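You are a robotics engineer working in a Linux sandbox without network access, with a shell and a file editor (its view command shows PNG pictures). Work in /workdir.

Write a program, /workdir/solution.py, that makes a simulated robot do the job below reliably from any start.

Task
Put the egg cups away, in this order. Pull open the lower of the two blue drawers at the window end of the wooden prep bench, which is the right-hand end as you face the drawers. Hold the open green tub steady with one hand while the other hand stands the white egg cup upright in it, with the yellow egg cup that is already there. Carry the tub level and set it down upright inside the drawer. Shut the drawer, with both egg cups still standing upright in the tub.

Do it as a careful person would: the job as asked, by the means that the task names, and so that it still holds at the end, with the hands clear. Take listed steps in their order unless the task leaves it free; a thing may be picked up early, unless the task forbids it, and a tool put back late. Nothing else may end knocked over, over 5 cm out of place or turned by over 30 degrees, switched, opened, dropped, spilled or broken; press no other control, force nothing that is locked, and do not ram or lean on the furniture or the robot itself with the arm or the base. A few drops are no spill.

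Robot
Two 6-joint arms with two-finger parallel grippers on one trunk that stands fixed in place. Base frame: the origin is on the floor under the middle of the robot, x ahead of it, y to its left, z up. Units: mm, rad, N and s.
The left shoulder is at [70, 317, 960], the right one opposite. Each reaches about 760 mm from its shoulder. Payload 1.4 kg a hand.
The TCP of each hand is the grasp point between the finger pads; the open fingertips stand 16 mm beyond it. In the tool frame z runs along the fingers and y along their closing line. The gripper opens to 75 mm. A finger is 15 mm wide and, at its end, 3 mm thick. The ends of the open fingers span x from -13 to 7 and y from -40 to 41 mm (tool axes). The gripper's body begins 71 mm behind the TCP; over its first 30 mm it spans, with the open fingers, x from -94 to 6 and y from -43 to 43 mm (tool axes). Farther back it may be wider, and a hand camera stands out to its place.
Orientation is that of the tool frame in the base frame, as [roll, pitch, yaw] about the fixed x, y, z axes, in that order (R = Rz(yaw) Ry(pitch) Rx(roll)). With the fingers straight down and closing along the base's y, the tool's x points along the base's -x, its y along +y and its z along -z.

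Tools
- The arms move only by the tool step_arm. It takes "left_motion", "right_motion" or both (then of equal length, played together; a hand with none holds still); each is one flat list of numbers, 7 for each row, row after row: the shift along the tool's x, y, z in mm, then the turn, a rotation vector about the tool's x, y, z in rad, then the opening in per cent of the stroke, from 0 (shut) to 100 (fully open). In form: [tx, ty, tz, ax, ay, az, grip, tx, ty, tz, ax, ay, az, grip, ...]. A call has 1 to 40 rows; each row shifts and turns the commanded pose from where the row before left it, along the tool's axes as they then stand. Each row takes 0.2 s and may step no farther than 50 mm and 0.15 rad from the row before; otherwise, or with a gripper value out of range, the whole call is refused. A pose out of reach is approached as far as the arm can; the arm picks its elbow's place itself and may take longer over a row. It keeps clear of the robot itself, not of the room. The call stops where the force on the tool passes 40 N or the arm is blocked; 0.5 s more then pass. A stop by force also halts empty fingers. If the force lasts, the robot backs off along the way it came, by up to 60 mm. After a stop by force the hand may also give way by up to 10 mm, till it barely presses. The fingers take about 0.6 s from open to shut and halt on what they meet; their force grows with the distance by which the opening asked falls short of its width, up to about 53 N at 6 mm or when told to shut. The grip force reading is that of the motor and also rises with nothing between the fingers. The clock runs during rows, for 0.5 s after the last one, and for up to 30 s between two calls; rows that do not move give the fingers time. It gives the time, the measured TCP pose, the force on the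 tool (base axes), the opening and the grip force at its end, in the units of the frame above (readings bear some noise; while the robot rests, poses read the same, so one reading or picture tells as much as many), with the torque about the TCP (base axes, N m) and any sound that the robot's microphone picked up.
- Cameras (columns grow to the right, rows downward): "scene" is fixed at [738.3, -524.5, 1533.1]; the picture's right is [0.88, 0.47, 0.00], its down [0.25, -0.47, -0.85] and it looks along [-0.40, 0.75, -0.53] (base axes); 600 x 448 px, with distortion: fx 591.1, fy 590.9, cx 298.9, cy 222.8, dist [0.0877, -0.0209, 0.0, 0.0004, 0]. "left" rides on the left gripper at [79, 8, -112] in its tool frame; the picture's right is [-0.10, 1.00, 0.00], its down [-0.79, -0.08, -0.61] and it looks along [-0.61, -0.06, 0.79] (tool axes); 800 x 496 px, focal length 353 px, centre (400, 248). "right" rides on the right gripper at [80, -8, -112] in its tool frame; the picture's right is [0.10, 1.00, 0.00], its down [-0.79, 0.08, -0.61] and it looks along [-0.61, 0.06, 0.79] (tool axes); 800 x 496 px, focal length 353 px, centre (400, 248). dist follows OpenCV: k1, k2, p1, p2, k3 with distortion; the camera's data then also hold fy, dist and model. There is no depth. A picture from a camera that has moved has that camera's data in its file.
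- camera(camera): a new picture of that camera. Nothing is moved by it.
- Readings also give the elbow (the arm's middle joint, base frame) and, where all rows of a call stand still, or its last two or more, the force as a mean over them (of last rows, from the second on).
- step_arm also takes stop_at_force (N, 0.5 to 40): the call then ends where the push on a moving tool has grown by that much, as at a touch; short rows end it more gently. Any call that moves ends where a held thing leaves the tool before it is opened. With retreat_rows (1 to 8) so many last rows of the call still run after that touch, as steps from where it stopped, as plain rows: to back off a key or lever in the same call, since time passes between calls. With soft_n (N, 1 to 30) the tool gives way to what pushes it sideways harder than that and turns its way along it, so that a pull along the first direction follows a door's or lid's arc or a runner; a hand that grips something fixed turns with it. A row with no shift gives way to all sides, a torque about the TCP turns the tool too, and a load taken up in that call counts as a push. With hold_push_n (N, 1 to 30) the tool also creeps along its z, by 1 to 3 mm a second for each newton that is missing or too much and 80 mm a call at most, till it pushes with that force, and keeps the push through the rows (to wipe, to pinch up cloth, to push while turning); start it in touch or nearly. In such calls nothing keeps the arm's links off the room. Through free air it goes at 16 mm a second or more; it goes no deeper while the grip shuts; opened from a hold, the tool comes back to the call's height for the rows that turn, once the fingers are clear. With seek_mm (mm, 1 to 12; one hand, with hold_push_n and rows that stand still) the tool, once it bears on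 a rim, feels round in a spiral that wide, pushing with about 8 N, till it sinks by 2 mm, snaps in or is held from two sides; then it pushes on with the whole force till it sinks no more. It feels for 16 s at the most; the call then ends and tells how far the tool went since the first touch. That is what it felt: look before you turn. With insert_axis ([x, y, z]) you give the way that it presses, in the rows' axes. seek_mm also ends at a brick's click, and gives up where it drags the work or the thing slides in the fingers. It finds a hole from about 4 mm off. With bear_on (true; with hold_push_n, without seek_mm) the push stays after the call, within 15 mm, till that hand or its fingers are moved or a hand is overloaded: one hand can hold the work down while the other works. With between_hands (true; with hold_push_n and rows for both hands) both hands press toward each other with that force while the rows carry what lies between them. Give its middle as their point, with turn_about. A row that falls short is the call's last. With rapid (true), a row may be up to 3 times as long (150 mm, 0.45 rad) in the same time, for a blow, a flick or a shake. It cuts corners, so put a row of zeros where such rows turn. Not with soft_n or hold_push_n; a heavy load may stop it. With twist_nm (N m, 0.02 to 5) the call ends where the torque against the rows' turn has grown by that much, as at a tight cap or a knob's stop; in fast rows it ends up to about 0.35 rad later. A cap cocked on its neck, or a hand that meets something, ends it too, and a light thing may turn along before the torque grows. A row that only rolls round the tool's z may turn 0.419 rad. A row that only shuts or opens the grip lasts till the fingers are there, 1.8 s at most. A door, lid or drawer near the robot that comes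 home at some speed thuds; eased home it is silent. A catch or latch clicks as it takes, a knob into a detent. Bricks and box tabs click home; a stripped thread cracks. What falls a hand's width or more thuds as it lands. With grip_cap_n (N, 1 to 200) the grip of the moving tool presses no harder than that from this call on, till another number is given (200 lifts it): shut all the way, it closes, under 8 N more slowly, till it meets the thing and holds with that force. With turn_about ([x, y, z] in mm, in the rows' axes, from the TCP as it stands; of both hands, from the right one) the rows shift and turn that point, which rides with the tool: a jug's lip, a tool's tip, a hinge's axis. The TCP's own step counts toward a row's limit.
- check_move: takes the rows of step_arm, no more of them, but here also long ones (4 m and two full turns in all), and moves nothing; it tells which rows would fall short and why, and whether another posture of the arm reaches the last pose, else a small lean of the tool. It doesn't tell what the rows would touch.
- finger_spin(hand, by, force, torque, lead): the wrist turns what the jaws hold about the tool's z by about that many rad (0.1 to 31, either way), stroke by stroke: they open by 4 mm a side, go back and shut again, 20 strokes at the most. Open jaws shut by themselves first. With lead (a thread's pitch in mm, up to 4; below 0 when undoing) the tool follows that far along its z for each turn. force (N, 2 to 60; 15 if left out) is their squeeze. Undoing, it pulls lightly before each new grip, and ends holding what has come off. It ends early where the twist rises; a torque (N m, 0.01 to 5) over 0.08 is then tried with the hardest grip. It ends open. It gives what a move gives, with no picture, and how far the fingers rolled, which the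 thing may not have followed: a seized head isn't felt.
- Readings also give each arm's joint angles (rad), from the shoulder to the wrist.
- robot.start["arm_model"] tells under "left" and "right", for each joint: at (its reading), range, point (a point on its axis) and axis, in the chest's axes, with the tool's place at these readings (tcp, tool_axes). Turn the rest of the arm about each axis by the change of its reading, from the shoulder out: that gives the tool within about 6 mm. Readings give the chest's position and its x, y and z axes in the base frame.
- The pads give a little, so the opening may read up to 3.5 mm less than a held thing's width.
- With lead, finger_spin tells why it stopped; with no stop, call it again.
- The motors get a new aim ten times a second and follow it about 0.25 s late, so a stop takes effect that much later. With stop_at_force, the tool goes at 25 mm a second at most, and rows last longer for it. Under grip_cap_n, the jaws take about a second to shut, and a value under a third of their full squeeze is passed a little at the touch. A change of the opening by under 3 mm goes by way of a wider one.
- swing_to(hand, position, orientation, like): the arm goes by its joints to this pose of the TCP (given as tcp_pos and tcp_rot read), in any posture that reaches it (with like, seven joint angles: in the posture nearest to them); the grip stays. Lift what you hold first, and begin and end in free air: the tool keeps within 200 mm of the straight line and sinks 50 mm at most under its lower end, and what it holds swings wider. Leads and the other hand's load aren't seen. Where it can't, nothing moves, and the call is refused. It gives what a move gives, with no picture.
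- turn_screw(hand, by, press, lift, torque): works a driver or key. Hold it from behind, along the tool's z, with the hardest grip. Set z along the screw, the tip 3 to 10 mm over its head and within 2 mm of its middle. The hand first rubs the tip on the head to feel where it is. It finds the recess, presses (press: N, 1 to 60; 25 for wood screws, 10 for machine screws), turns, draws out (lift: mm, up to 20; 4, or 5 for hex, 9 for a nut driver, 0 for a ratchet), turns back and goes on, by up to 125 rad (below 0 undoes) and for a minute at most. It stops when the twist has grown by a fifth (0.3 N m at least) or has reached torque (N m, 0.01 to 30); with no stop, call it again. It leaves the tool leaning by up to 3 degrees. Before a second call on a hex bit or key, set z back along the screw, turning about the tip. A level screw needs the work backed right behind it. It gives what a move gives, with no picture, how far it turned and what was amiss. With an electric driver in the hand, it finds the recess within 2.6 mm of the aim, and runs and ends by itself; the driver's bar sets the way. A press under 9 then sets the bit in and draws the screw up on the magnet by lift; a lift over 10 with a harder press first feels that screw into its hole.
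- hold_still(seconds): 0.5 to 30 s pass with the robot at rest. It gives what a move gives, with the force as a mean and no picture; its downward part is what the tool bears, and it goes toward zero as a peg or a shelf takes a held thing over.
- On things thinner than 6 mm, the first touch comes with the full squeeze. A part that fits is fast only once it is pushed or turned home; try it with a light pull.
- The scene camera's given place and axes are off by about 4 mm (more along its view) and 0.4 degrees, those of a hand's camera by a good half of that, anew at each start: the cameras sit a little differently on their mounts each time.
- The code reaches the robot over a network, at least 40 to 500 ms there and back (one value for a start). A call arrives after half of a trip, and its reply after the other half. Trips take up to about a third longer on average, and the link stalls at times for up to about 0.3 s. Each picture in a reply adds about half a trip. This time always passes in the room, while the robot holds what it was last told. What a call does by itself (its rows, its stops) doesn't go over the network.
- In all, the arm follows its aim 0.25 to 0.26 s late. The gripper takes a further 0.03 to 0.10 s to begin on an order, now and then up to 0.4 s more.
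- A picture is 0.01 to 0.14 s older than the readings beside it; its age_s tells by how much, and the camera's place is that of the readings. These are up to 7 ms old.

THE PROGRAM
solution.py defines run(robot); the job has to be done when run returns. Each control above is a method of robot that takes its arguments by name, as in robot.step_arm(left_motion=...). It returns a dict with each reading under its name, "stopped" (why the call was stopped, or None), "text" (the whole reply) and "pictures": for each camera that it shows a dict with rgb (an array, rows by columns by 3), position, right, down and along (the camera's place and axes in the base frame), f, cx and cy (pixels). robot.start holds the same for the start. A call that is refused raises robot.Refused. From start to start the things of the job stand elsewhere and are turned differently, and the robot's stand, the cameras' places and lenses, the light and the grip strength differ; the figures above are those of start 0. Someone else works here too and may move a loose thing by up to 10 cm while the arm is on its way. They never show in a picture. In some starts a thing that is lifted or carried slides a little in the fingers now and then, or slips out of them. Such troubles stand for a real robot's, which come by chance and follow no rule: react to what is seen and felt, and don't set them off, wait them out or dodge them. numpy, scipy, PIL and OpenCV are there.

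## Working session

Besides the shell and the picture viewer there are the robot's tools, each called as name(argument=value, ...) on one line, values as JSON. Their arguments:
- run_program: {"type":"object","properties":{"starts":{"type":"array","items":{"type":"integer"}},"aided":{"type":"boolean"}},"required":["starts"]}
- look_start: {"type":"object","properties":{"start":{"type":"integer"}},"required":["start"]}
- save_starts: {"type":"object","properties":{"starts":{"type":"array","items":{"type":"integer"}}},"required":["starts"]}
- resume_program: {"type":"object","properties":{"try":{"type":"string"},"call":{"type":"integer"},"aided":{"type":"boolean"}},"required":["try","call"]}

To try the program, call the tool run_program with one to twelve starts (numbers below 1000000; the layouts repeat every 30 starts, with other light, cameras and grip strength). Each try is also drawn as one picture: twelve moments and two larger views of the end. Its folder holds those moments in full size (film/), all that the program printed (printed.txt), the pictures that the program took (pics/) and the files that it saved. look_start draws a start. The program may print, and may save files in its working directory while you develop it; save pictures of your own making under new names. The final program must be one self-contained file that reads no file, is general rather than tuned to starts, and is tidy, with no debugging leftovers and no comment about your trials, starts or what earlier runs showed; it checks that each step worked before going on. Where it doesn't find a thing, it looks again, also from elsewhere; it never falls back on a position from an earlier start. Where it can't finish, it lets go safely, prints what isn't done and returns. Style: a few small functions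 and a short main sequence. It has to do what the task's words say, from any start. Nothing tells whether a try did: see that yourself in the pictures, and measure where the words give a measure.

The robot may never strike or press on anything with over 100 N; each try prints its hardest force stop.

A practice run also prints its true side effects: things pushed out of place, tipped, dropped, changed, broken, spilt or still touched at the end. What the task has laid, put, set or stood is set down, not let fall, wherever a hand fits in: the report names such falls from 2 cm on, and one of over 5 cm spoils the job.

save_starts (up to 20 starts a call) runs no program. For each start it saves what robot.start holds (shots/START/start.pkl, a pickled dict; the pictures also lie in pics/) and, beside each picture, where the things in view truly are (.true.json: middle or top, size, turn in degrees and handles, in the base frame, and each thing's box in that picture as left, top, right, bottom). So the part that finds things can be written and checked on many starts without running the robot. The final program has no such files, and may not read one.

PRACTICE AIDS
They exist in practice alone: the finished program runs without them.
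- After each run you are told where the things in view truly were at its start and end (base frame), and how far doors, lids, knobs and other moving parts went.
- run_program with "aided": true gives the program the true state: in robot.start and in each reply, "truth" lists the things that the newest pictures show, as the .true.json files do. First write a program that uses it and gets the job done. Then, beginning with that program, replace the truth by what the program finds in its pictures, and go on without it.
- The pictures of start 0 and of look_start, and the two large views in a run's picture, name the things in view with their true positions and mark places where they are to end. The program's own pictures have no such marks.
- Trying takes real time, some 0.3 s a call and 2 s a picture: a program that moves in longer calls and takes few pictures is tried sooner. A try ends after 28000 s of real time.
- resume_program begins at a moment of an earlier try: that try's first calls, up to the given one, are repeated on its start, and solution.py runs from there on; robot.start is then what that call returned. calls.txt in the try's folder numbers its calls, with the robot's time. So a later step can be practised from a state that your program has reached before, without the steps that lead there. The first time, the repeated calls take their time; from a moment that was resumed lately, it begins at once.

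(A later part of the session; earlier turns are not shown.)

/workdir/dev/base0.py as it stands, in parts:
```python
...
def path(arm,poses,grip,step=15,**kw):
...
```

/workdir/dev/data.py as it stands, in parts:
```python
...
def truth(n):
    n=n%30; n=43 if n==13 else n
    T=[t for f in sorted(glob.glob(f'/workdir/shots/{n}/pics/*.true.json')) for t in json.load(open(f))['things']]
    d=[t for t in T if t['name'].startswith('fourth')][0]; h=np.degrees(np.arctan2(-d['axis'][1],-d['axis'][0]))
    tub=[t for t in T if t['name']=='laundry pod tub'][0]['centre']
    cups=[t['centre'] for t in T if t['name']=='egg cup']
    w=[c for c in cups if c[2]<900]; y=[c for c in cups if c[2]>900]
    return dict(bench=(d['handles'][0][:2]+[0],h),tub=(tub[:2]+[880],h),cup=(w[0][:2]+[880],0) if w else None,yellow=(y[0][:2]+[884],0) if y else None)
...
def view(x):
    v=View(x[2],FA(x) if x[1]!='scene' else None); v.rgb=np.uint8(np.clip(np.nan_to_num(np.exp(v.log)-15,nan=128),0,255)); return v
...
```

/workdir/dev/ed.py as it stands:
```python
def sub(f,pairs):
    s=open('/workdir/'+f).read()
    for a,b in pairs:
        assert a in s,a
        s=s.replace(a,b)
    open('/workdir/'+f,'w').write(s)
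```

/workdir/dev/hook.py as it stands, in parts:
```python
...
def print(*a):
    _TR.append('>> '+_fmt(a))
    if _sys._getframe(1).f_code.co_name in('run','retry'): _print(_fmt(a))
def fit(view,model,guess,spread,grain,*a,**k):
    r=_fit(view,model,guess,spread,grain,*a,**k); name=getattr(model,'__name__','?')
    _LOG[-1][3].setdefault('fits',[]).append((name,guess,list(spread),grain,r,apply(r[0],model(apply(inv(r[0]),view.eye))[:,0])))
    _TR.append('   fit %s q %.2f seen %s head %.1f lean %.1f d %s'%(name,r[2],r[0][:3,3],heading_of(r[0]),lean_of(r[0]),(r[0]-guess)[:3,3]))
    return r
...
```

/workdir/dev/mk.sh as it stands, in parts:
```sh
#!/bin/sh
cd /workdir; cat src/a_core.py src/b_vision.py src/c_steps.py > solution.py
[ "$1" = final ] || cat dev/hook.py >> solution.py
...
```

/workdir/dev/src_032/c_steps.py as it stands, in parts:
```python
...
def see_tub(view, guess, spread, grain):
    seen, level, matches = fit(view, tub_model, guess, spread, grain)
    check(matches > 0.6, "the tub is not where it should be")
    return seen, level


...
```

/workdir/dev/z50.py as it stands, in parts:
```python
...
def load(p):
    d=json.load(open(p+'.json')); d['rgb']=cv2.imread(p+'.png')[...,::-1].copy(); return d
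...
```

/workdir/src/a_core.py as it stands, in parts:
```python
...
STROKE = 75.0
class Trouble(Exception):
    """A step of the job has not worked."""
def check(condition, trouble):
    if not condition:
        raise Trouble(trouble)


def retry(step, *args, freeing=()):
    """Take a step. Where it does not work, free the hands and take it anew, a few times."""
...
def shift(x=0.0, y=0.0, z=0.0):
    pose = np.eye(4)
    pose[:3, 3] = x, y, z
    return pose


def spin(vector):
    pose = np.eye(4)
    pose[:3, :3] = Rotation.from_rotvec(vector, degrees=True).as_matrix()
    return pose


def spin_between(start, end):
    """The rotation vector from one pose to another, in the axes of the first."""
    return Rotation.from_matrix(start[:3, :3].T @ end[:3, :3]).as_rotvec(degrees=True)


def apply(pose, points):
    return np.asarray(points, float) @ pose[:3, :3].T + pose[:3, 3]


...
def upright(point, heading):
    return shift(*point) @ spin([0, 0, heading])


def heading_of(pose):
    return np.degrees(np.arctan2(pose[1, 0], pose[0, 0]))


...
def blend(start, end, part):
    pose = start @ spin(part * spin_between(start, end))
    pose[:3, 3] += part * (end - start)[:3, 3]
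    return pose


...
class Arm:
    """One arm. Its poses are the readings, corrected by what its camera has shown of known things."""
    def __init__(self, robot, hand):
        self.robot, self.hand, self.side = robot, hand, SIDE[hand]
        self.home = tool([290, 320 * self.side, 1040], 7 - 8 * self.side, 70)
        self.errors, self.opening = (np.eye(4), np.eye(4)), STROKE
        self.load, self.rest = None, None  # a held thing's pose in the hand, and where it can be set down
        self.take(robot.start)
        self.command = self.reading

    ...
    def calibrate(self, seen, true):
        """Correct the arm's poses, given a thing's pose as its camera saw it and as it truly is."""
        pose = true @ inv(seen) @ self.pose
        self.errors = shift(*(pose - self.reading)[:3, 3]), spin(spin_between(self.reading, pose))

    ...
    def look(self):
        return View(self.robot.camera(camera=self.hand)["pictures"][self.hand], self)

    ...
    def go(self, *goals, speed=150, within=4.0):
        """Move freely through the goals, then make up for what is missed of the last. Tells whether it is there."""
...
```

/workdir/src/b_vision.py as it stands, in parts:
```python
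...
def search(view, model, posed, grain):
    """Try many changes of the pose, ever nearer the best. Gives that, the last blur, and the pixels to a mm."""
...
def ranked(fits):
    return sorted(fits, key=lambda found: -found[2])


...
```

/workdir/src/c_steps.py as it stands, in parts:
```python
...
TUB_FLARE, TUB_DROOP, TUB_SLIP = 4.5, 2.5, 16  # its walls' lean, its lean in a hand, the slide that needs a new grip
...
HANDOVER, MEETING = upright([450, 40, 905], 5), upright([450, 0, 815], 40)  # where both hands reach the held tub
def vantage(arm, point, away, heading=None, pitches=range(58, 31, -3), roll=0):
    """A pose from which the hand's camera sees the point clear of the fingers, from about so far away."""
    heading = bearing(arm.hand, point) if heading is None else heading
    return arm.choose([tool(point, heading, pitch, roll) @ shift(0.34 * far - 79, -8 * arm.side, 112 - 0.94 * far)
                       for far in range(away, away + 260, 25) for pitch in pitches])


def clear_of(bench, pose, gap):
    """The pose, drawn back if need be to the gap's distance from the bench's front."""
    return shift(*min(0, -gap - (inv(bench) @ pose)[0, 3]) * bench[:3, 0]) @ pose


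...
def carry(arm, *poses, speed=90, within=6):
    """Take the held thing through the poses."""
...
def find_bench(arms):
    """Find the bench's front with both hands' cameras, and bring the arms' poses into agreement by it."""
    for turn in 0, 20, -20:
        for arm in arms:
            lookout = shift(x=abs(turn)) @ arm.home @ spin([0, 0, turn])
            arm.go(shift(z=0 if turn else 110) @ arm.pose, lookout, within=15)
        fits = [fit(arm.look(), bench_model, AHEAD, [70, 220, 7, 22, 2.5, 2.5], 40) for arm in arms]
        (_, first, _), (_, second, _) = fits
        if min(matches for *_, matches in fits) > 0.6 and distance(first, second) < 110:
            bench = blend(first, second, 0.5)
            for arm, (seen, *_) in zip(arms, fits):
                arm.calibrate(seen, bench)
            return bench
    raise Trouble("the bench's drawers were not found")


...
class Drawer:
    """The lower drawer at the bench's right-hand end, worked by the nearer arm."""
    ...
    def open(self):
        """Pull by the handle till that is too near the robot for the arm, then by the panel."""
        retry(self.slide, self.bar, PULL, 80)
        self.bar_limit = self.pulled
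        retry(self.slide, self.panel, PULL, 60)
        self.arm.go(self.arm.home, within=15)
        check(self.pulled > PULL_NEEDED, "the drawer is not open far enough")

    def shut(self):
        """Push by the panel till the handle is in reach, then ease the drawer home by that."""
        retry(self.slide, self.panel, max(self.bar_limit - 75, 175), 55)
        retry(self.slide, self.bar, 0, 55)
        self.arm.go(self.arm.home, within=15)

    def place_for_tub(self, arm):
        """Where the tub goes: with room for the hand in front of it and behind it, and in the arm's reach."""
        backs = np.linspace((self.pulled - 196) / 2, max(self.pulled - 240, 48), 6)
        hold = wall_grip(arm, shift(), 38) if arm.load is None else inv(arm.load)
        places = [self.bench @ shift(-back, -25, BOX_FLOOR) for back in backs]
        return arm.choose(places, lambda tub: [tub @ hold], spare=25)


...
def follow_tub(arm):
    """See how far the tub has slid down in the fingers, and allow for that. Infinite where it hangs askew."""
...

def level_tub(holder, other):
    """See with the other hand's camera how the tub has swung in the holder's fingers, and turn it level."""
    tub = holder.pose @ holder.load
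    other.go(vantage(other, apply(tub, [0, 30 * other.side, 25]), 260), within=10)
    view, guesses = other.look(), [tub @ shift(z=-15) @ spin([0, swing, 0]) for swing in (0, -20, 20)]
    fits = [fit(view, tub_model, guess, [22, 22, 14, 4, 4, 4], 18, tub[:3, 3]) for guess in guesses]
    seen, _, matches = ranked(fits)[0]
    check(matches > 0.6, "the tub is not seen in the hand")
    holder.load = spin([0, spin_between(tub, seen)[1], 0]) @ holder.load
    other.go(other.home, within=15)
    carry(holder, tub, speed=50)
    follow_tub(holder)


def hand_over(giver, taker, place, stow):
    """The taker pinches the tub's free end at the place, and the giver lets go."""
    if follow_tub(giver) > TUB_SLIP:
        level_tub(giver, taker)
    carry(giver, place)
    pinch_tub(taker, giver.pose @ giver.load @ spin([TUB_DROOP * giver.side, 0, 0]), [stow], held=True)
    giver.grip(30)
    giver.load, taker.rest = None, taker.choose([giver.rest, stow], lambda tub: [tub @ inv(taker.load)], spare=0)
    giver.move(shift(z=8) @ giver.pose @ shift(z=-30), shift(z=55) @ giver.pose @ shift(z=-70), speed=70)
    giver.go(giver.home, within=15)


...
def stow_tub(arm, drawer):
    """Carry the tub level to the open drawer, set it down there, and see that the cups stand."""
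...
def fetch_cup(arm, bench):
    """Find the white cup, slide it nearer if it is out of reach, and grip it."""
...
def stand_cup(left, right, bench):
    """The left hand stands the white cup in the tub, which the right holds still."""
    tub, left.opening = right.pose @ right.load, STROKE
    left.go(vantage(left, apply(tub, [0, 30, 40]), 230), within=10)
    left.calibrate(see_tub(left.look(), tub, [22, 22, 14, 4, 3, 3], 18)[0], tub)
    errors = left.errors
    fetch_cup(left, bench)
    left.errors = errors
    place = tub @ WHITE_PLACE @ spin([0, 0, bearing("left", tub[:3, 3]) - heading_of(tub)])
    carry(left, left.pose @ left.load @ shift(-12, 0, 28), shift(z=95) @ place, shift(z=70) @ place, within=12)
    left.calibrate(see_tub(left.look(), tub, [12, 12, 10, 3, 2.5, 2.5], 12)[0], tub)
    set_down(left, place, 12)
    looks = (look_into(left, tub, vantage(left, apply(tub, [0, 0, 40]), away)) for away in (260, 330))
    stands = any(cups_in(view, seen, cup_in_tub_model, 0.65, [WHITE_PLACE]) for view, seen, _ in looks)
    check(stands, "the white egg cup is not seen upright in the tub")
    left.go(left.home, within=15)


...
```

View /workdir/dev/m.png

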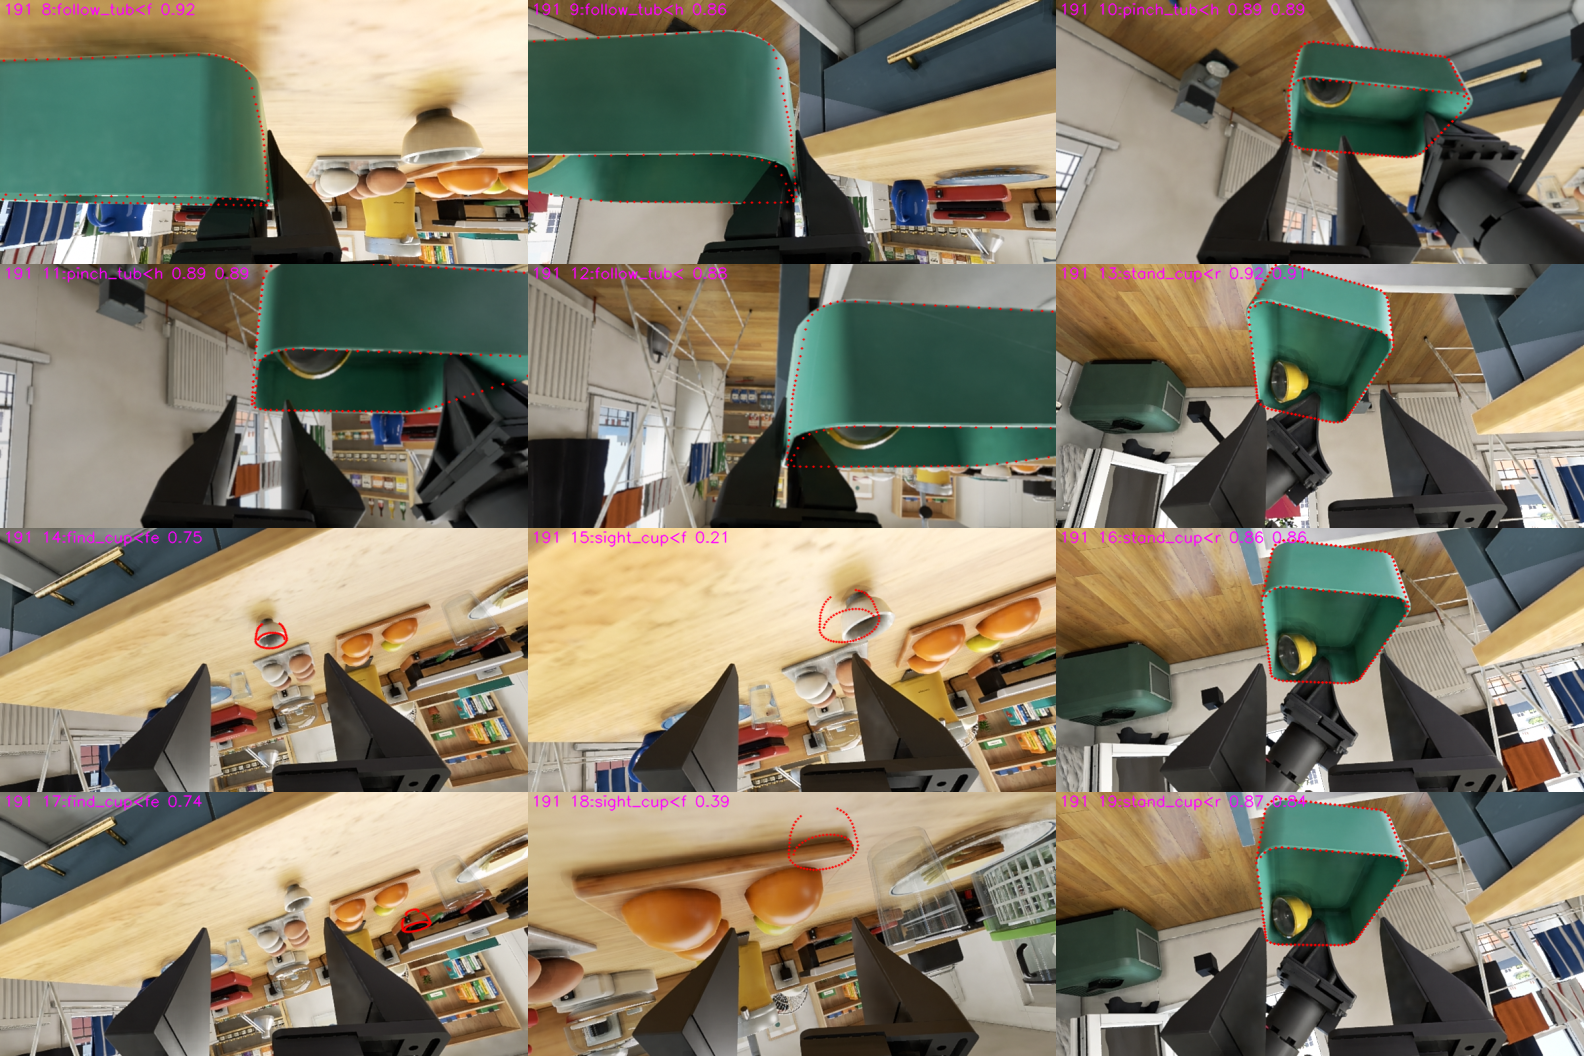

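```bash
cd /workdir && cat > dev/z53.py <<'E'
import glob,re
n=0
for d in sorted(glob.glob('/workdir/runs/0[1-4]*')):
    if d[14:17]<'013': continue
    try: T=open(d+'/trace.txt').read().split('\n')
    except FileNotFoundError: continue
    if not any('find_bench' in l for l in T[:6]): continue
    n+=1; seq=[]; last=''
    for l in T:
        if m:=re.match(r'\s+#\d+ [\d.]+ (\w) (\S+)',l): last=m[1]+':'+m[2].split('<')[-1][:9]
        if 'lau[' in l:
            t=int(re.search(r'lau\[[^]]*\] t(\d+)',l)[1]); c=max(map(int,re.findall(r'egg\[[^]]*\] t(\d+)',l)),default=-1)
            seq.append((last,t,c))
        if l.startswith('>> slid'): seq.append(('S',float(l.split()[2]),0))
    tl=max((s[1] for s in seq if s[0]!='S'),default=0); tc=max((s[2] for s in seq),default=0); sl=max((s[1] for s in seq if s[0]=='S'),default=0)
    if tl>=6 or tc>20 or sl>8:
        out=[];prev=(0,0)
        for s in seq:
            if s[0]=='S': out.append('S%.0f'%s[1])
            elif abs(s[1]-prev[0])>=2 or (s[2]>20)!=(prev[1]>20): out.append('%s t%d%s'%(s[0],s[1],' CUP' if s[2]>20 else '')); prev=s[1:]
        print(d[14:],'L%d'%(int(d.split('start')[1])%30),' '.join(out)[:230])
print(n)
E
python dev/z53.py
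```

```text
014_start19 L19 S-1 l:fetch_cup t2 S-5 l:stand_cup t2 CUP
016_start36 L6 S3 S3 r:stow_tub t3 S19 r:stow_tub t0
018_start60 L0 S-4 l:fetch_tub t3 S-0 r:fetch_tub t5 S-3 S-1 r:stow_tub t7 S0 r:stow_tub t0
018_start79 L19 S-1 S5 l:stand_cup t2 S11 r:stow_tub t0
018_start81 L21 S4 S12 S-0
019_start116 L26 S-2 l:fetch_tub t2 S5 S-2 S12 r:stow_tub t0
019_start93 L3 S13 S-1 S-1 l:stand_cup t2 S6 r:stow_tub t0
019_start97 L7 S-1 r:fetch_tub t24 CUP S5 S5 S0 S6 S6
029_start133 L13 S-1 l:fetch_tub t3 CUP S-0 S5 S5 r:stow_tub t0 CUP
029_start149 L29 S0 S0 r:stow_tub t7 S7 r:stow_tub t0
033_start133 L13 S-2 l:fetch_tub t3 S-2 S4 l:genexpr> t1 r:stow_tub t7 S10 l:check_cup t0
037_start171 L21 S-1 S-1 l:fetch_cup t0 CUP
038_start171 L21 S-3 S-4 l:draw_near t0 CUP
038_start201 L21 S-1 S-1 l:draw_near t1 CUP
038_start231 L21 S-2 S-3 l:draw_near t0 CUP
038_start261 L21 S-2 S-2 l:draw_near t0 CUP
039_start171 L21 S-2 S-2 l:draw_near t1 CUP
039_start231 L21 S-3 S-3 l:draw_near t0 CUP
039_start291 L21 S-2 r:fetch_tub t2 S-1 l:draw_near t1 CUP
040_start321 L21 S-1 S5 r:stow_tub t3 S21 r:check_cup t0
043_start191 L11 S-1 l:fetch_tub t7 CUP S6 r:fetch_tub t14 CUP S4
119
```

```bash
cd /workdir && cat dev/h133.py; ls -d runs/02[0-9]* runs/03[0-2]*; for d in runs/02[0-8]* runs/03[0-2]*; do echo "== $d"; head -c 700 $d/printed.txt; done; sed -n 50,60p runs/029_start133/trace.txt | cut -c1-200
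```

```text
S={'bench': [[0.714254705294748, -0.6998858592401423, 0.0, 459.41890476390626], [0.6998858592401423, 0.714254705294748, 0.0, 384.90800869707635], [0.0, 0.0, 0.9999999999999999, 0.0], [0.0, 0.0, 0.0, 1.0]], 'le': [[[1.0, 0.0, 0.0, 8.652446261784576], [0.0, 1.0, 0.0, 2.689720350983407], [0.0, 0.0, 1.0, -8.337129371235847], [0.0, 0.0, 0.0, 1.0]], [[0.9962870565218014, -0.04284783892116222, 0.07467371496658479, 0.0], [0.04582544771887708, 0.998202341843838, -0.0386278795540415, 0.0], [-0.07288435599282658, 0.04190641284175024, 0.9964595943711152, 0.0], [0.0, 0.0, 0.0, 1.0]]], 'load': [[-0.7715998883265797, -0.048085743121278286, -0.6342880841091725, 19.95087339807992], [0.002149003171083012, 0.996935962438602, -0.07819250975629526, -78.20928820644133], [0.636104546532864, -0.0616964189000635, -0.7691323408719252, 26.034076103479038], [0.0, 0.0, 0.0, 1.0]], 'rest': [[0.7389201856491345, -0.6737929646710836, 0.0, 500.5541194123162], [0.6737929646710836, 0.7389201856491343, 0.0, 466.3532258576185], [0.0, 0.0, 0.9999999999999999, 879.9999999999999], [0.0, 0.0, 0.0, 1.0]]}
def run(robot):
    A=np.array
    r=robot.step_arm(right_motion=[0,0,0,0,0,0,100])
    class R: start=r; step_arm=robot.step_arm; camera=robot.camera
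    arm=Arm(R,"left"); arm.errors=tuple(A(S['le'])); arm.load=A(S['load']); arm.opening=0
    arm.command=shift(5,3,11.6)@arm.reading@spin([0,-2,0])
    lifted=shift(z=25)@A(S['rest']); knots=[lifted@shift(x=-150),HANDOVER]
    def show(t):
        r=robot.camera(camera="scene")
        print(t,np.round((arm.pose@arm.load)[:3,3]),[(t['name'][:3],t['centre'],t.get('tilt'),t.get('foot_top_z')[0]) for t in r['truth'] if t['name'] in('laundry pod tub','egg cup') and t['centre'][1]<560])
    prev=lifted
    for k,n in zip(knots,(5,3)):
        for i in range(n):
            arm.move(blend(prev,k,(i+1)/n)@inv(arm.load),speed=90); show(i)
        prev=k
runs/020_start97
runs/021_start97
runs/022_start97
runs/023_start97
runs/024_start97
runs/025_start97
runs/026_start97
runs/027_start97
runs/028_start97
runs/029_start120
runs/029_start121
runs/029_start124
runs/029_start127
runs/029_start131
runs/029_start133
runs/029_start134
runs/029_start137
runs/029_start139
runs/029_start141
runs/029_start142
runs/029_start149
runs/030_start133
runs/031_start133
runs/032_start133
== runs/020_start97
None [('egg cup', [635.0, 224.0, 898.0], 0, [880.0, 917.0]), ('laundry pod tub', [445.0, 10.0, 812.0], 26, [759.0, 864.0]), ('egg cup', [432.0, -15.0, 794.0], 23, [766.0, 822.0])]
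== runs/021_start97
0 [672. -94. 909.] [('lau', [670.0, -80.0, 933.0], 1, [905.0, 962.0])]
0 [614. -97. 901.] [('lau', [612.0, -84.0, 925.0], 1, [896.0, 954.0])]
0 [573. -71. 908.] [('lau', [571.0, -58.0, 925.0], 5, [891.0, 959.0])]
1 [533. -48. 907.] [('lau', [531.0, -37.0, 924.0], 5, [890.0, 957.0])]
2 [493. -22. 906.] [('lau', [491.0, -10.0, 923.0], 5, [890.0, 956.0])]
3 [451.  -0. 908.] [('lau', [450.0, 10.0, 925.0], 5, [891.0, 958.0])]
0 [448.   1. 871.] [('lau', [446.0, 11.0, 889.0], 5, [855.0, 922.0])]
1 [450.   1. 814.] [('lau', [448.0, 11.0, 832.0], 5, [799.0, 865.0])]
== runs/022_start97
0 [672. -94. 909.] [('lau', [670.0, -80.0, 933.0], 1, [905.0, 962.0]), ('egg', [684.0, -105.0, 928.0], 1, [909.0, 946.0])]
1 [458.  -2. 942.] [('lau', [457.0, 8.0, 967.0], 2, [936.0, 998.0]), ('egg', [475.0, 5.0, 962.0], 2, [942.0, 982.0])]
2 [448.   2. 828.] [('lau', [447.0, 11.0, 852.0], 2, [822.0, 883.0]), ('egg', [465.0, 9.0, 848.0], 2, [828.0, 867.0])]
== runs/023_start97
0 [672. -94. 909.] [('lau', [670.0, -80.0, 933.0], 1, [905.0, 962.0]), ('egg', [684.0, -105.0, 928.0], 1, [909.0, 946.0])]
1 [644. -97. 900.] [('lau', [642.0, -85.0, 924.0], 1, [896.0, 953.0]), ('egg', [657.0, -110.0, 919.0], 1, [900.0, 938.0])]
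1 [612. -94. 907.] [('lau', [610.0, -82.0, 931.0], 1, [903.0, 960.0]), ('egg', [625.0, -108.0, 926.0], 1, [907.0, 945.0])]
0.06 [604. -90. 906.] [('lau', [602.0, -78.0, 931.0], 0, [902.0, 959.0]), ('egg', [617.0, -104.0, 925.0], 0, [907.0, 944.0])]
0.12 [593. -82. 906.] [('lau', [591.0, -70.0, 931.0], 0, [903.0, 959.0]), ('egg', [608.0, -94.0, 926.0], 0, [907.0, 944.0])]
0.18 [584. -79. 905.] [('lau', [580.0, -65.0, 905.0], 15, [862.0, 948.0]), ('egg== runs/024_start97
== runs/025_start97
Trying again: what the left hand held has slipped out
Trying again: the white egg cup is not where it was
Trying again: the white egg cup was not found
Trying again: the white egg cup was not found
Stopped the white egg cup was not found
== runs/026_start97
51.7 [636.1 224.  923.2]
done 51.7 [401.8  40.8 938.8]
[('egg', [404.0, 50.0, 913.0], 1), ('egg', [416.0, -17.0, 840.0], 1)]
== runs/027_start97
Trying again: the white egg cup is not where it was
== runs/028_start97
Trying again: the white egg cup is not where it was
Trying again: the white egg cup is not where it was
Trying again: the white egg cup is not where it was
== runs/030_start133
0 [479. 449. 910.] [('lau', [476.0, 444.0, 939.0], 0, 911.0), ('egg', [503.0, 435.0, 934.0], 0, 915.0)]
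1 [457. 425. 906.] [('lau', [454.0, 421.0, 933.0], 1, 904.0), ('egg', [484.0, 415.0, 931.0], 60, 896.0)]
2 [436. 407. 908.] [('lau', [433.0, 402.0, 936.0], 2, 906.0), ('egg', [466.0, 399.0, 932.0], 60, 895.0)]
3 [412. 386. 905.] [('lau', [409.0, 382.0, 933.0], 1, 905.0), ('egg', [441.0, 379.0, 929.0], 60, 891.0)]
4 [390. 365. 905.] [('lau', [387.0, 361.0, 933.0], 1, 904.0), ('egg', [419.0, 358.0, 929.0], 60, 891.0)]
0 [403. 258. 900.] [('lau', [400.0, 259.0, 928.0], 2, 896.0), ('egg', [431.0, 249.0, 923.0], 58, 885.0)]
1 [432. 150. 908.] [('lau', [429.0, 154.0, 935.0], 3, 902.0), ('egg', [== runs/031_start133
86.59 [-159.   -15.6  754.5]
101.38 [-149.9  -29.2  718. ]
57.23 [-180.4  -15.6  745.7]
== runs/032_start133
round 0 cup 0 dir 184 ok 0 0
round 1 cup 0 dir 51 ok 0 0
round 2 cup 1 dir 341 ok 0 0
round 3 cup 0 dir 197 ok 0 60 0 0
round 4 cup 0 dir 271 ok 0 0
round 5 cup 1 dir 193 ok 60 0 0 0
  #38 [pic 8 left] egg[486, 626, 898] t0 y172.0 lau[497, 461, 932] t0 y135.0 egg[524, 451, 927] t0 y135.0
   fit tub_model q 0.94 seen [501.4 466.1 907.4] head 42.6 lean 0.8 d [ 1.8 -2.6  1.3]
>> slid -1.32
  #39 89.9 l go<carry<fetch_tub [432 125 946] lag [-6.4  4.8 -5.9] w 2.5 
  #40 90.9 l go<carry<fetch_tub [433 117 940] lag [-6.6  4.8 -5.5] w 2.5 
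  #41 [pic 9 left] egg[486, 626, 898] t0 y172.0 lau[446, 46, 929] t3 y97.0 egg[457, 19, 924] t59 y81.0
   fit tub_model q 0.91 seen [450.2  36.2 905.3] head 4.6 lean 0.5 d [ 0.9 -3.8  0.2]
>> slid -0.25
  #42 92.6 l go<carry<hand_over [434 117 941] lag [-6.   4.4 -4.4] w 2.5 
  #43 95.9 r go<pinch_tub<hand_over [ 372  -23 1049] lag [ -5.1 -15.2   0.7] w 29.7  right hand out of reach, approached as far as the arm can: row 13 (row 13: the arm would meet the other arm; short 
  #44 96.9 r go<pinch_tub<hand_over [ 377   -8 1049] lag [-0.3  0.3  0.5] w 29.7 
```

```bash
cd /workdir && cat > dev/z54.py <<'E'
import sys; sys.path[:0]=['/workdir/dev']
from data import *
import pickle,glob
def rd(x):
    h=x[1]; p=shift(*x[3]['last'][h+'_tcp_pos']); p[:3,:3]=Rotation.from_euler('xyz',x[3]['last'][h+'_tcp_rot']).as_matrix(); return p
rows={'stand':[], 'hand':[], 'cup':[]}
for d in [r for p in('01[7-9]','029','033','03[67]','040','043') for r in sorted(glob.glob('/workdir/runs/%s_*'%p))]:
    X=pickle.load(open(d+'/log.pkl','rb')); n=int(d.split('start')[1])
    B=[x for x in X if 'find_bench' in x[0]][-2:]
    if len(B)<2: continue
    f=[x[3]['fits'][0][4] for x in B]; bench=blend(f[0][1],f[1][1],.5); E={}
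    for x,ff in zip(B,f):
        r=rd(x); pose=bench@inv(ff[0])@r; E[x[1]]=shift(*(pose-r)[:3,3]),spin(spin_between(r,pose))
    tb=upright(*truth(n)['bench'])
    def redo(x,seen):
        r=rd(x); return E[x[1]][0]@r@E[x[1]][1]@inv(r)@inv(x[3]['corr'])@seen
    done=set()
    for x in X:
        tag=x[0].split(':')[1]; fs=x[3].get('fits',[])
        if not fs: continue
        k='stand' if tag.startswith('stand_cup') else 'hand' if tag.startswith('pinch_tub<hand') else 'cup' if tag.startswith('find_cup') else None
        if k is None or k in done: continue
        done.add(k); b=max(fs,key=lambda f:f[4][2])
        if k=='cup':
            w=[t for t in x[3]['truth'] if t['name']=='egg cup' and 895<t['centre'][2]<901]
            if not w: continue
            true=apply(inv(tb),w[0]['centre'])[:2]
            eye=np.array(x[2]['position']); out=[]
            for M in x[3]['corr'], redo(x,x[3]['corr']):
                mouth=apply(M@inv(x[3]['corr'])@b[4][0],[0,0,37]); e=apply(M,eye); p=e+(mouth-e)*(917-e[2])/(mouth-e)[2]
                out+=list(apply(inv(bench),p)[:2]-true)
            rows[k].append(out); continue
        s=redo(x,b[4][0]); t=[t for t in x[3]['truth'] if t['name']=='laundry pod tub']
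        if not t: continue
        lv=upright(s[:3,3],heading_of(s)); v=spin_between(lv,s)
        rows[k].append([v[0],v[1],np.hypot(v[0],v[1]),t[0]['tilt'],n,*(s-b[1])[:3,3]])
for k,v in rows.items():
    v=np.array(v); print(k,len(v),'mean',v.mean(0),'sd',v.std(0),'max',abs(v).max(0))
    if k!='cup': print(v[np.argsort(-v[:,2])[:9]]); print('resid',np.percentile(v[:,2]-v[:,3],[0,5,50,95,100]))
E
python dev/z54.py
```

```text
stand 81 mean [ -0.5   0.5   1.8   1.8 153.4   2.8  -6.2  -4.6] sd [  1.3   1.9   1.5   3.  114.2  11.3   9.1   5.6] max [   3.8   12.    12.2   24.  1025.    29.5   30.1   23.5]
[[ -2.6 -12.   12.2  14.  191.   13.1  -0.2 -17.3]
 [  2.1  -4.4   4.9  24.   97.   -0.2 -15.  -23.5]
 [  3.8   1.5   4.1   5.   60.  -10.8 -14.6   3.5]
 [ -2.9  -2.3   3.7   4.  191.   15.    2.3 -11.7]
 [  1.9   2.8   3.4   3.   90.    4.6 -15.3   2.6]
 [ -3.3   0.5   3.4   3.  161.   12.5  -4.8  -7. ]
 [ -3.4   0.1   3.4   3.  131.    9.    6.5  -6.5]
 [  2.5   2.2   3.3   4.   73.   -1.9 -14.8  -0.7]
 [  1.6   2.9   3.3   3.  150.    1.1 -11.4  -1.2]]
resid [-19.1  -1.3   0.2   1.9   2.6]
hand 17 mean [  2.8  -1.3   3.7   1.6 213.4   6.2  17.6   1.4] sd [  2.2   1.9   1.9   1.4 204.7   8.3  15.9   6.7] max [   5.6    7.5    7.5    6.  1025.    20.2   43.8   11.5]
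[[   0.2   -7.5    7.5    6.   191.     3.6    7.6    7.2]
 [   5.3   -2.2    5.7    3.   133.    10.4   15.1   -2.3]
 [   5.5   -1.3    5.7    2.   133.     9.6   14.8    0.3]
 [   5.6    1.     5.6    1.   150.    -6.1   28.9   -0.2]
 [   5.2   -0.1    5.2    1.   176.    -9.7   22.3    0. ]
 [   5.     1.1    5.1    1.   120.     5.    43.8   -0.5]
 [   4.8   -1.     4.9    2.   163.    15.9   19.6   -2.1]
 [   3.8   -1.5    4.1    1.  1025.     8.7   30.7    9.3]
 [   3.9   -0.9    4.     1.   185.    11.2   39.4   11.5]]
resid [-0.6 -0.1  2.5  4.3  4.6]
cup 80 mean [ 4.4  7.4  3.8 -1.2] sd [24.3 14.9 20.5 16. ] max [133.9 107.3 129.9 120.9]
```

```bash
cd /workdir && cat > dev/z55.py <<'E'
import sys; sys.path[:0]=['/workdir/dev']
from data import *
import pickle,glob,multiprocessing as mp
def rd(x):
    h=x[1]; p=shift(*x[3]['last'][h+'_tcp_pos']); p[:3,:3]=Rotation.from_euler('xyz',x[3]['last'][h+'_tcp_rot']).as_matrix(); return p
def job(d):
    X=pickle.load(open(d+'/log.pkl','rb')); n=int(d.split('start')[1]); out=[]
    B=[x for x in X if 'find_bench' in x[0]][-2:]
    if len(B)<2: return out
    f=[x[3]['fits'][0][4] for x in B]; bench=blend(f[0][1],f[1][1],.5); E={}
    for x,ff in zip(B,f):
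        r=rd(x); pose=bench@inv(ff[0])@r; E[x[1]]=shift(*(pose-r)[:3,3]),spin(spin_between(r,pose))
    done=set()
    for x in X:
        tag=x[0].split(':')[1]; fs=x[3].get('fits',[])
        k='stand' if tag.startswith('stand_cup') else 'hand' if tag.startswith('pinch_tub<hand') else 'lev' if tag.startswith('level') else None
        if k is None or k in done or not fs: continue
        done.add(k); tub=fs[0][1]; r=rd(x); x[3]['corr']=E[x[1]][0]@r@E[x[1]][1]@inv(r); x[2]['rgb']=cv2.imdecode(x[2]['rgb'],1)
        v=view(x)
        F=[fit(v,tub_model,tub@shift(z=-abs(s))@spin([0,s,0]),[28,28,14,4,4,4],18,tub[:3,3]) for s in (0,-18,18)]
        b=ranked(F)[0]; t=[t['tilt'] for t in x[3]['truth'] if t['name']=='laundry pod tub']
        out.append((k,d[14:],round(b[2],2),round(spin_between(tub,b[0])[1],1),t,[round(float(f[2]),2) for f in F],round(max(f[4][2] for f in fs),2)))
    return out
if __name__=='__main__':
    R=sum(mp.Pool(2).map(job,[r for p in('01[7-9]','029','033','03[67]','040','043') for r in sorted(glob.glob('/workdir/runs/%s_*'%p))]),[])
    print(len(R))
    for r in sorted(R,key=lambda r:-abs(r[3]))[:10]: print(*r)
    print()
    for r in sorted(R,key=lambda r:r[2]-r[6])[:8]: print(*r)
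E
time OMP_NUM_THREADS=1 OPENBLAS_NUM_THREADS=1 python dev/z55.py
```

```text
98
stand 019_start97 0.97 -23.2 [24] [0.97, 0.97, 0.55] 0.5
stand 043_start191 0.92 -13.1 [14] [0.92, 0.92, 0.9] 0.92
hand 043_start191 0.88 -8.2 [6] [0.88, 0.44, 0.52] 0.89
hand 036_start164 0.94 -3.6 [4] [0.94, 0.93, 0.69] 0.93
stand 037_start191 0.92 -3.4 [4] [0.92, 0.92, 0.91] 0.93
stand 029_start133 0.91 -3.0 [4] [0.91, 0.91, 0.91] 0.91
stand 019_start90 0.9 2.3 [3] [0.89, 0.89, 0.9] 0.89
stand 033_start169 0.9 2.2 [1] [0.89, 0.9, 0.88] 0.89
stand 033_start150 0.91 2.1 [3] [0.91, 0.91, 0.91] 0.91
stand 036_start164 0.91 -2.1 [2] [0.91, 0.9, 0.88] 0.9

hand 040_start185 0.88 -0.8 [1] [0.88, 0.85, 0.88] 0.92
hand 033_start163 0.81 -1.1 [2] [0.81, 0.33, 0.8] 0.85
stand 019_start92 0.87 1.8 [1] [0.87, 0.85, 0.86] 0.89
hand 029_start133 0.82 -2.0 [3] [0.82, 0.42, 0.72] 0.84
stand 033_start163 0.89 1.5 [2] [0.88, 0.88, 0.89] 0.9
stand 036_start167 0.88 -0.1 [1] [0.87, 0.88, 0.88] 0.89
hand 037_start191 0.91 -1.6 [1] [0.91, 0.34, 0.91] 0.92
stand 037_start191 0.92 -3.4 [4] [0.92, 0.92, 0.91] 0.93
real	1m11.299s
user	2m3.109s
sys	0m8.669s
```

```bash
cd /workdir && cp -r src dev/src_043 && python - <<'E'
import sys; sys.path.insert(0,'dev')
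from ed import sub
sub('src/a_core.py',[
('''        self.errors, self.opening = (np.eye(4), np.eye(4)), STROKE
        self.load, self.rest = None, None  # a held thing's pose in the hand, and where it can be set down
''','''        self.errors = self.bench_errors = np.eye(4), np.eye(4)  # the newest correction, and that by the whole bench
        self.load, self.rest = None, None  # a held thing's pose in the hand, and where it can be set down
        self.opening = STROKE
''')])
s=open('src/c_steps.py').read()
a=s.index('def level_tub'); b=s.index('def hand_over')
s=s[:a]+'''def level_tub(holder, other):
    """Look at the held tub with the other hand, and turn it level if it has swung. Correct that arm's poses by it."""
    for _ in range(3):
        tub, other.errors, other.opening = holder.pose @ holder.load, other.bench_errors, STROKE
        other.go(vantage(other, apply(tub, [0, 30 * other.side, 40]), 235), within=10)
        view, guesses = other.look(), [tub @ shift(z=-abs(swing)) @ spin([0, swing, 0]) for swing in (0, -18, 18)]
        fits = [fit(view, tub_model, guess, [28, 28, 14, 4, 4, 4], 18, tub[:3, 3]) for guess in guesses]
        seen, _, matches = ranked(fits)[0]
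        check(matches > 0.65, "the tub is not seen in the hand")
        swing = spin_between(tub, seen)[1]
        if abs(swing) < 5:
            other.calibrate(seen, tub)
            return tub
        other.go(other.home, within=15)
        holder.load = spin([0, swing, 0]) @ holder.load
        carry(holder, tub, speed=50)
        follow_tub(holder)
    raise Trouble("the tub does not stay level in the hand")


'''+s[b:]
open('src/c_steps.py','w').write(s)
sub('src/c_steps.py',[
('''                arm.calibrate(seen, bench)
            return bench
''','''                arm.calibrate(seen, bench)
                arm.bench_errors = arm.errors
            return bench
'''),
('''    if follow_tub(giver) > TUB_SLIP:
        level_tub(giver, taker)
    carry(giver, place)
''','''    follow_tub(giver)
    level_tub(giver, taker)
    taker.go(taker.home, within=15)
    carry(giver, place)
'''),
('''    tub, left.opening = right.pose @ right.load, STROKE
    left.go(vantage(left, apply(tub, [0, 30, 40]), 230), within=10)
    left.calibrate(see_tub(left.look(), tub, [22, 22, 14, 4, 3, 3], 18)[0], tub)
    errors = left.errors
    fetch_cup(left, bench)
''','''    tub = level_tub(right, left)
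    errors, left.errors = left.errors, left.bench_errors
    fetch_cup(left, bench)
'''),
])
E
sh dev/mk.sh; awk 'length>120' src/*.py; grep -n "def hand_over" -A14 src/c_steps.py
```

```text
261:def hand_over(giver, taker, place, stow):
262-    """The taker pinches the tub's free end at the place, and the giver lets go."""
263-    follow_tub(giver)
264-    level_tub(giver, taker)
265-    taker.go(taker.home, within=15)
266-    carry(giver, place)
267-    pinch_tub(taker, giver.pose @ giver.load @ spin([TUB_DROOP * giver.side, 0, 0]), [stow], held=True)
268-    giver.grip(30)
269-    giver.load, taker.rest = None, taker.choose([giver.rest, stow], lambda tub: [tub @ inv(taker.load)], spare=0)
270-    giver.move(shift(z=8) @ giver.pose @ shift(z=-30), shift(z=55) @ giver.pose @ shift(z=-70), speed=70)
271-    giver.go(giver.home, within=15)
272-
273-
274-def fetch_tub(robot, left, right, bench, stow):
275-    """Bring the tub, firmly in the right hand, to where both hands reach it."""
```

```bash
cd /workdir && cat > dev/mkh.py <<'E'
# usage: mkh.py run pic pulled bar_limit -> dev/hr.py: state at the left hand's arrival at the handover
import sys; sys.path[:0]=['/workdir/dev']
from data import *
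X=pickle.load(open('/workdir/runs/'+sys.argv[1]+'/log.pkl','rb')); i=int(sys.argv[2])
def rd(x):
    h=x[1]; p=shift(*x[3]['last'][h+'_tcp_pos']); p[:3,:3]=Rotation.from_euler('xyz',x[3]['last'][h+'_tcp_rot']).as_matrix(); return p
def err(x,pose=None):
    r=rd(x); pose=x[3]['corr']@r if pose is None else pose; return [shift(*(pose-r)[:3,3]).tolist(),spin(spin_between(r,pose)).tolist()]
B=[x for x in X if 'find_bench' in x[0]][-2:]; f=[x[3]['fits'][0][4] for x in B]; bench=blend(f[0][1],f[1][1],.5)
S=dict(bench=bench.tolist(),E={x[1]:err(x,bench@inv(ff[0])@rd(x)) for x,ff in zip(B,f)},de=err([x for x in X if 'measure' in x[0]][0]),le=err(X[i]),
  load=(inv(X[i][3]['corr']@rd(X[i]))@X[i][3]['fits'][0][1]).tolist(),rest=[x for x in X if 'pinch_tub<fetch' in x[0]][1][3]['fits'][0][1].tolist(),pulled=float(sys.argv[3]),bar=float(sys.argv[4]))
open('/workdir/dev/hr.py','w').write('S=%r\n'%S+'''
def run(robot):
    A=np.array
    robot.start=robot.step_arm(right_motion=[0,0,0,0,0,0,100])
    arms=left,right=Arm(robot,"left"),Arm(robot,"right"); bench=A(S['bench'])
    for a in arms: a.errors=a.bench_errors=tuple(A(S['E'][a.hand]))
    drawer=Drawer(arms,bench); drawer.errors=tuple(A(S['de'])); drawer.pulled=S['pulled']; drawer.bar_limit=S['bar']
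    left.errors=tuple(A(S['le'])); left.load=A(S['load']); left.rest=A(S['rest']); left.opening=0
    left.command=shift(6.5,-4.5,6.6)@left.reading@spin([0,-2,0])
    handover, meeting = clear_of(bench, HANDOVER, 120), clear_of(bench, MEETING, 120); stow=drawer.place_for_tub(right)
    try:
        hand_over(left, right, handover, stow)
        carry(right, handover @ shift(x=-60), shift(z=(handover - meeting)[2, 3]) @ meeting, meeting)
        follow_tub(right)
        retry(stand_cup, left, right, bench, freeing=[left])
        stow_tub(right, drawer)
        drawer.shut()
    except Trouble as t: print('Stopped',t)
''')
E
python dev/mkh.py 043_start191 9 381 366 && cat src/a_core.py src/b_vision.py src/c_steps.py dev/hr.py dev/hook.py > solution.py; python -c "import ast;ast.parse(open('solution.py').read())"
```

```text
(no output)
```

resume_program(try="043_start191", call=39, aided=true)

```text
start 191: the program ran to its end; ended at 339 s after 116 calls; force stops 0; side effects: none; picture: runs/044_start191/film.png
truly, at the start (base frame, mm): fourth lower bench drawer from the left middle [681.0, 467.0, 619.0], slid to 0.0 (shut 0.0, open 405.0); egg cup middle [458.0, 583.0, 898.0], turned 92.0 degrees; laundry pod tub middle [566.0, 382.0, 907.0], turned 135.0 degrees; pod tub top [566.0, 382.0, 884.0], turned 135.0 degrees; third upper bench drawer from the left middle [374.0, 775.0, 754.0], slid to 0.0 (shut 0.0, open 405.0); third lower bench drawer from the left middle [374.0, 774.0, 619.0], slid to -0.0 (shut 0.0, open 405.0); egg middle [557.0, 723.0, 913.0], turned -39.0 degrees; orange half middle [484.0, 849.0, 911.0], turned 135.0 degrees
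truly, at the end (base frame, mm): fourth lower bench drawer from the left middle [681.0, 467.0, 619.0], slid to 0.0 (shut 0.0, open 405.0)
truly, parts that move: fourth lower bench drawer from the left slides from 0 (shut) to 405 (open) mm: 0 at the start, 0 to 379.3 on the way, 0 at the end; third upper bench drawer from the left slides from 0 (shut) to 405 (open) mm: 0 at the start, 0 to 0 on the way, 0 at the end; third lower bench drawer from the left slides from 0 (shut) to 405 (open) mm: -0 at the start, -0 to -0 on the way, -0 at the end; fourth upper bench drawer from the left slides from 0 (shut) to 405 (open) mm: 0 at the start, 0 to 0 on the way, 0 at the end
Trying again: the white egg cup is not where it was
Trying again: an egg cup had fallen over in the tub
```

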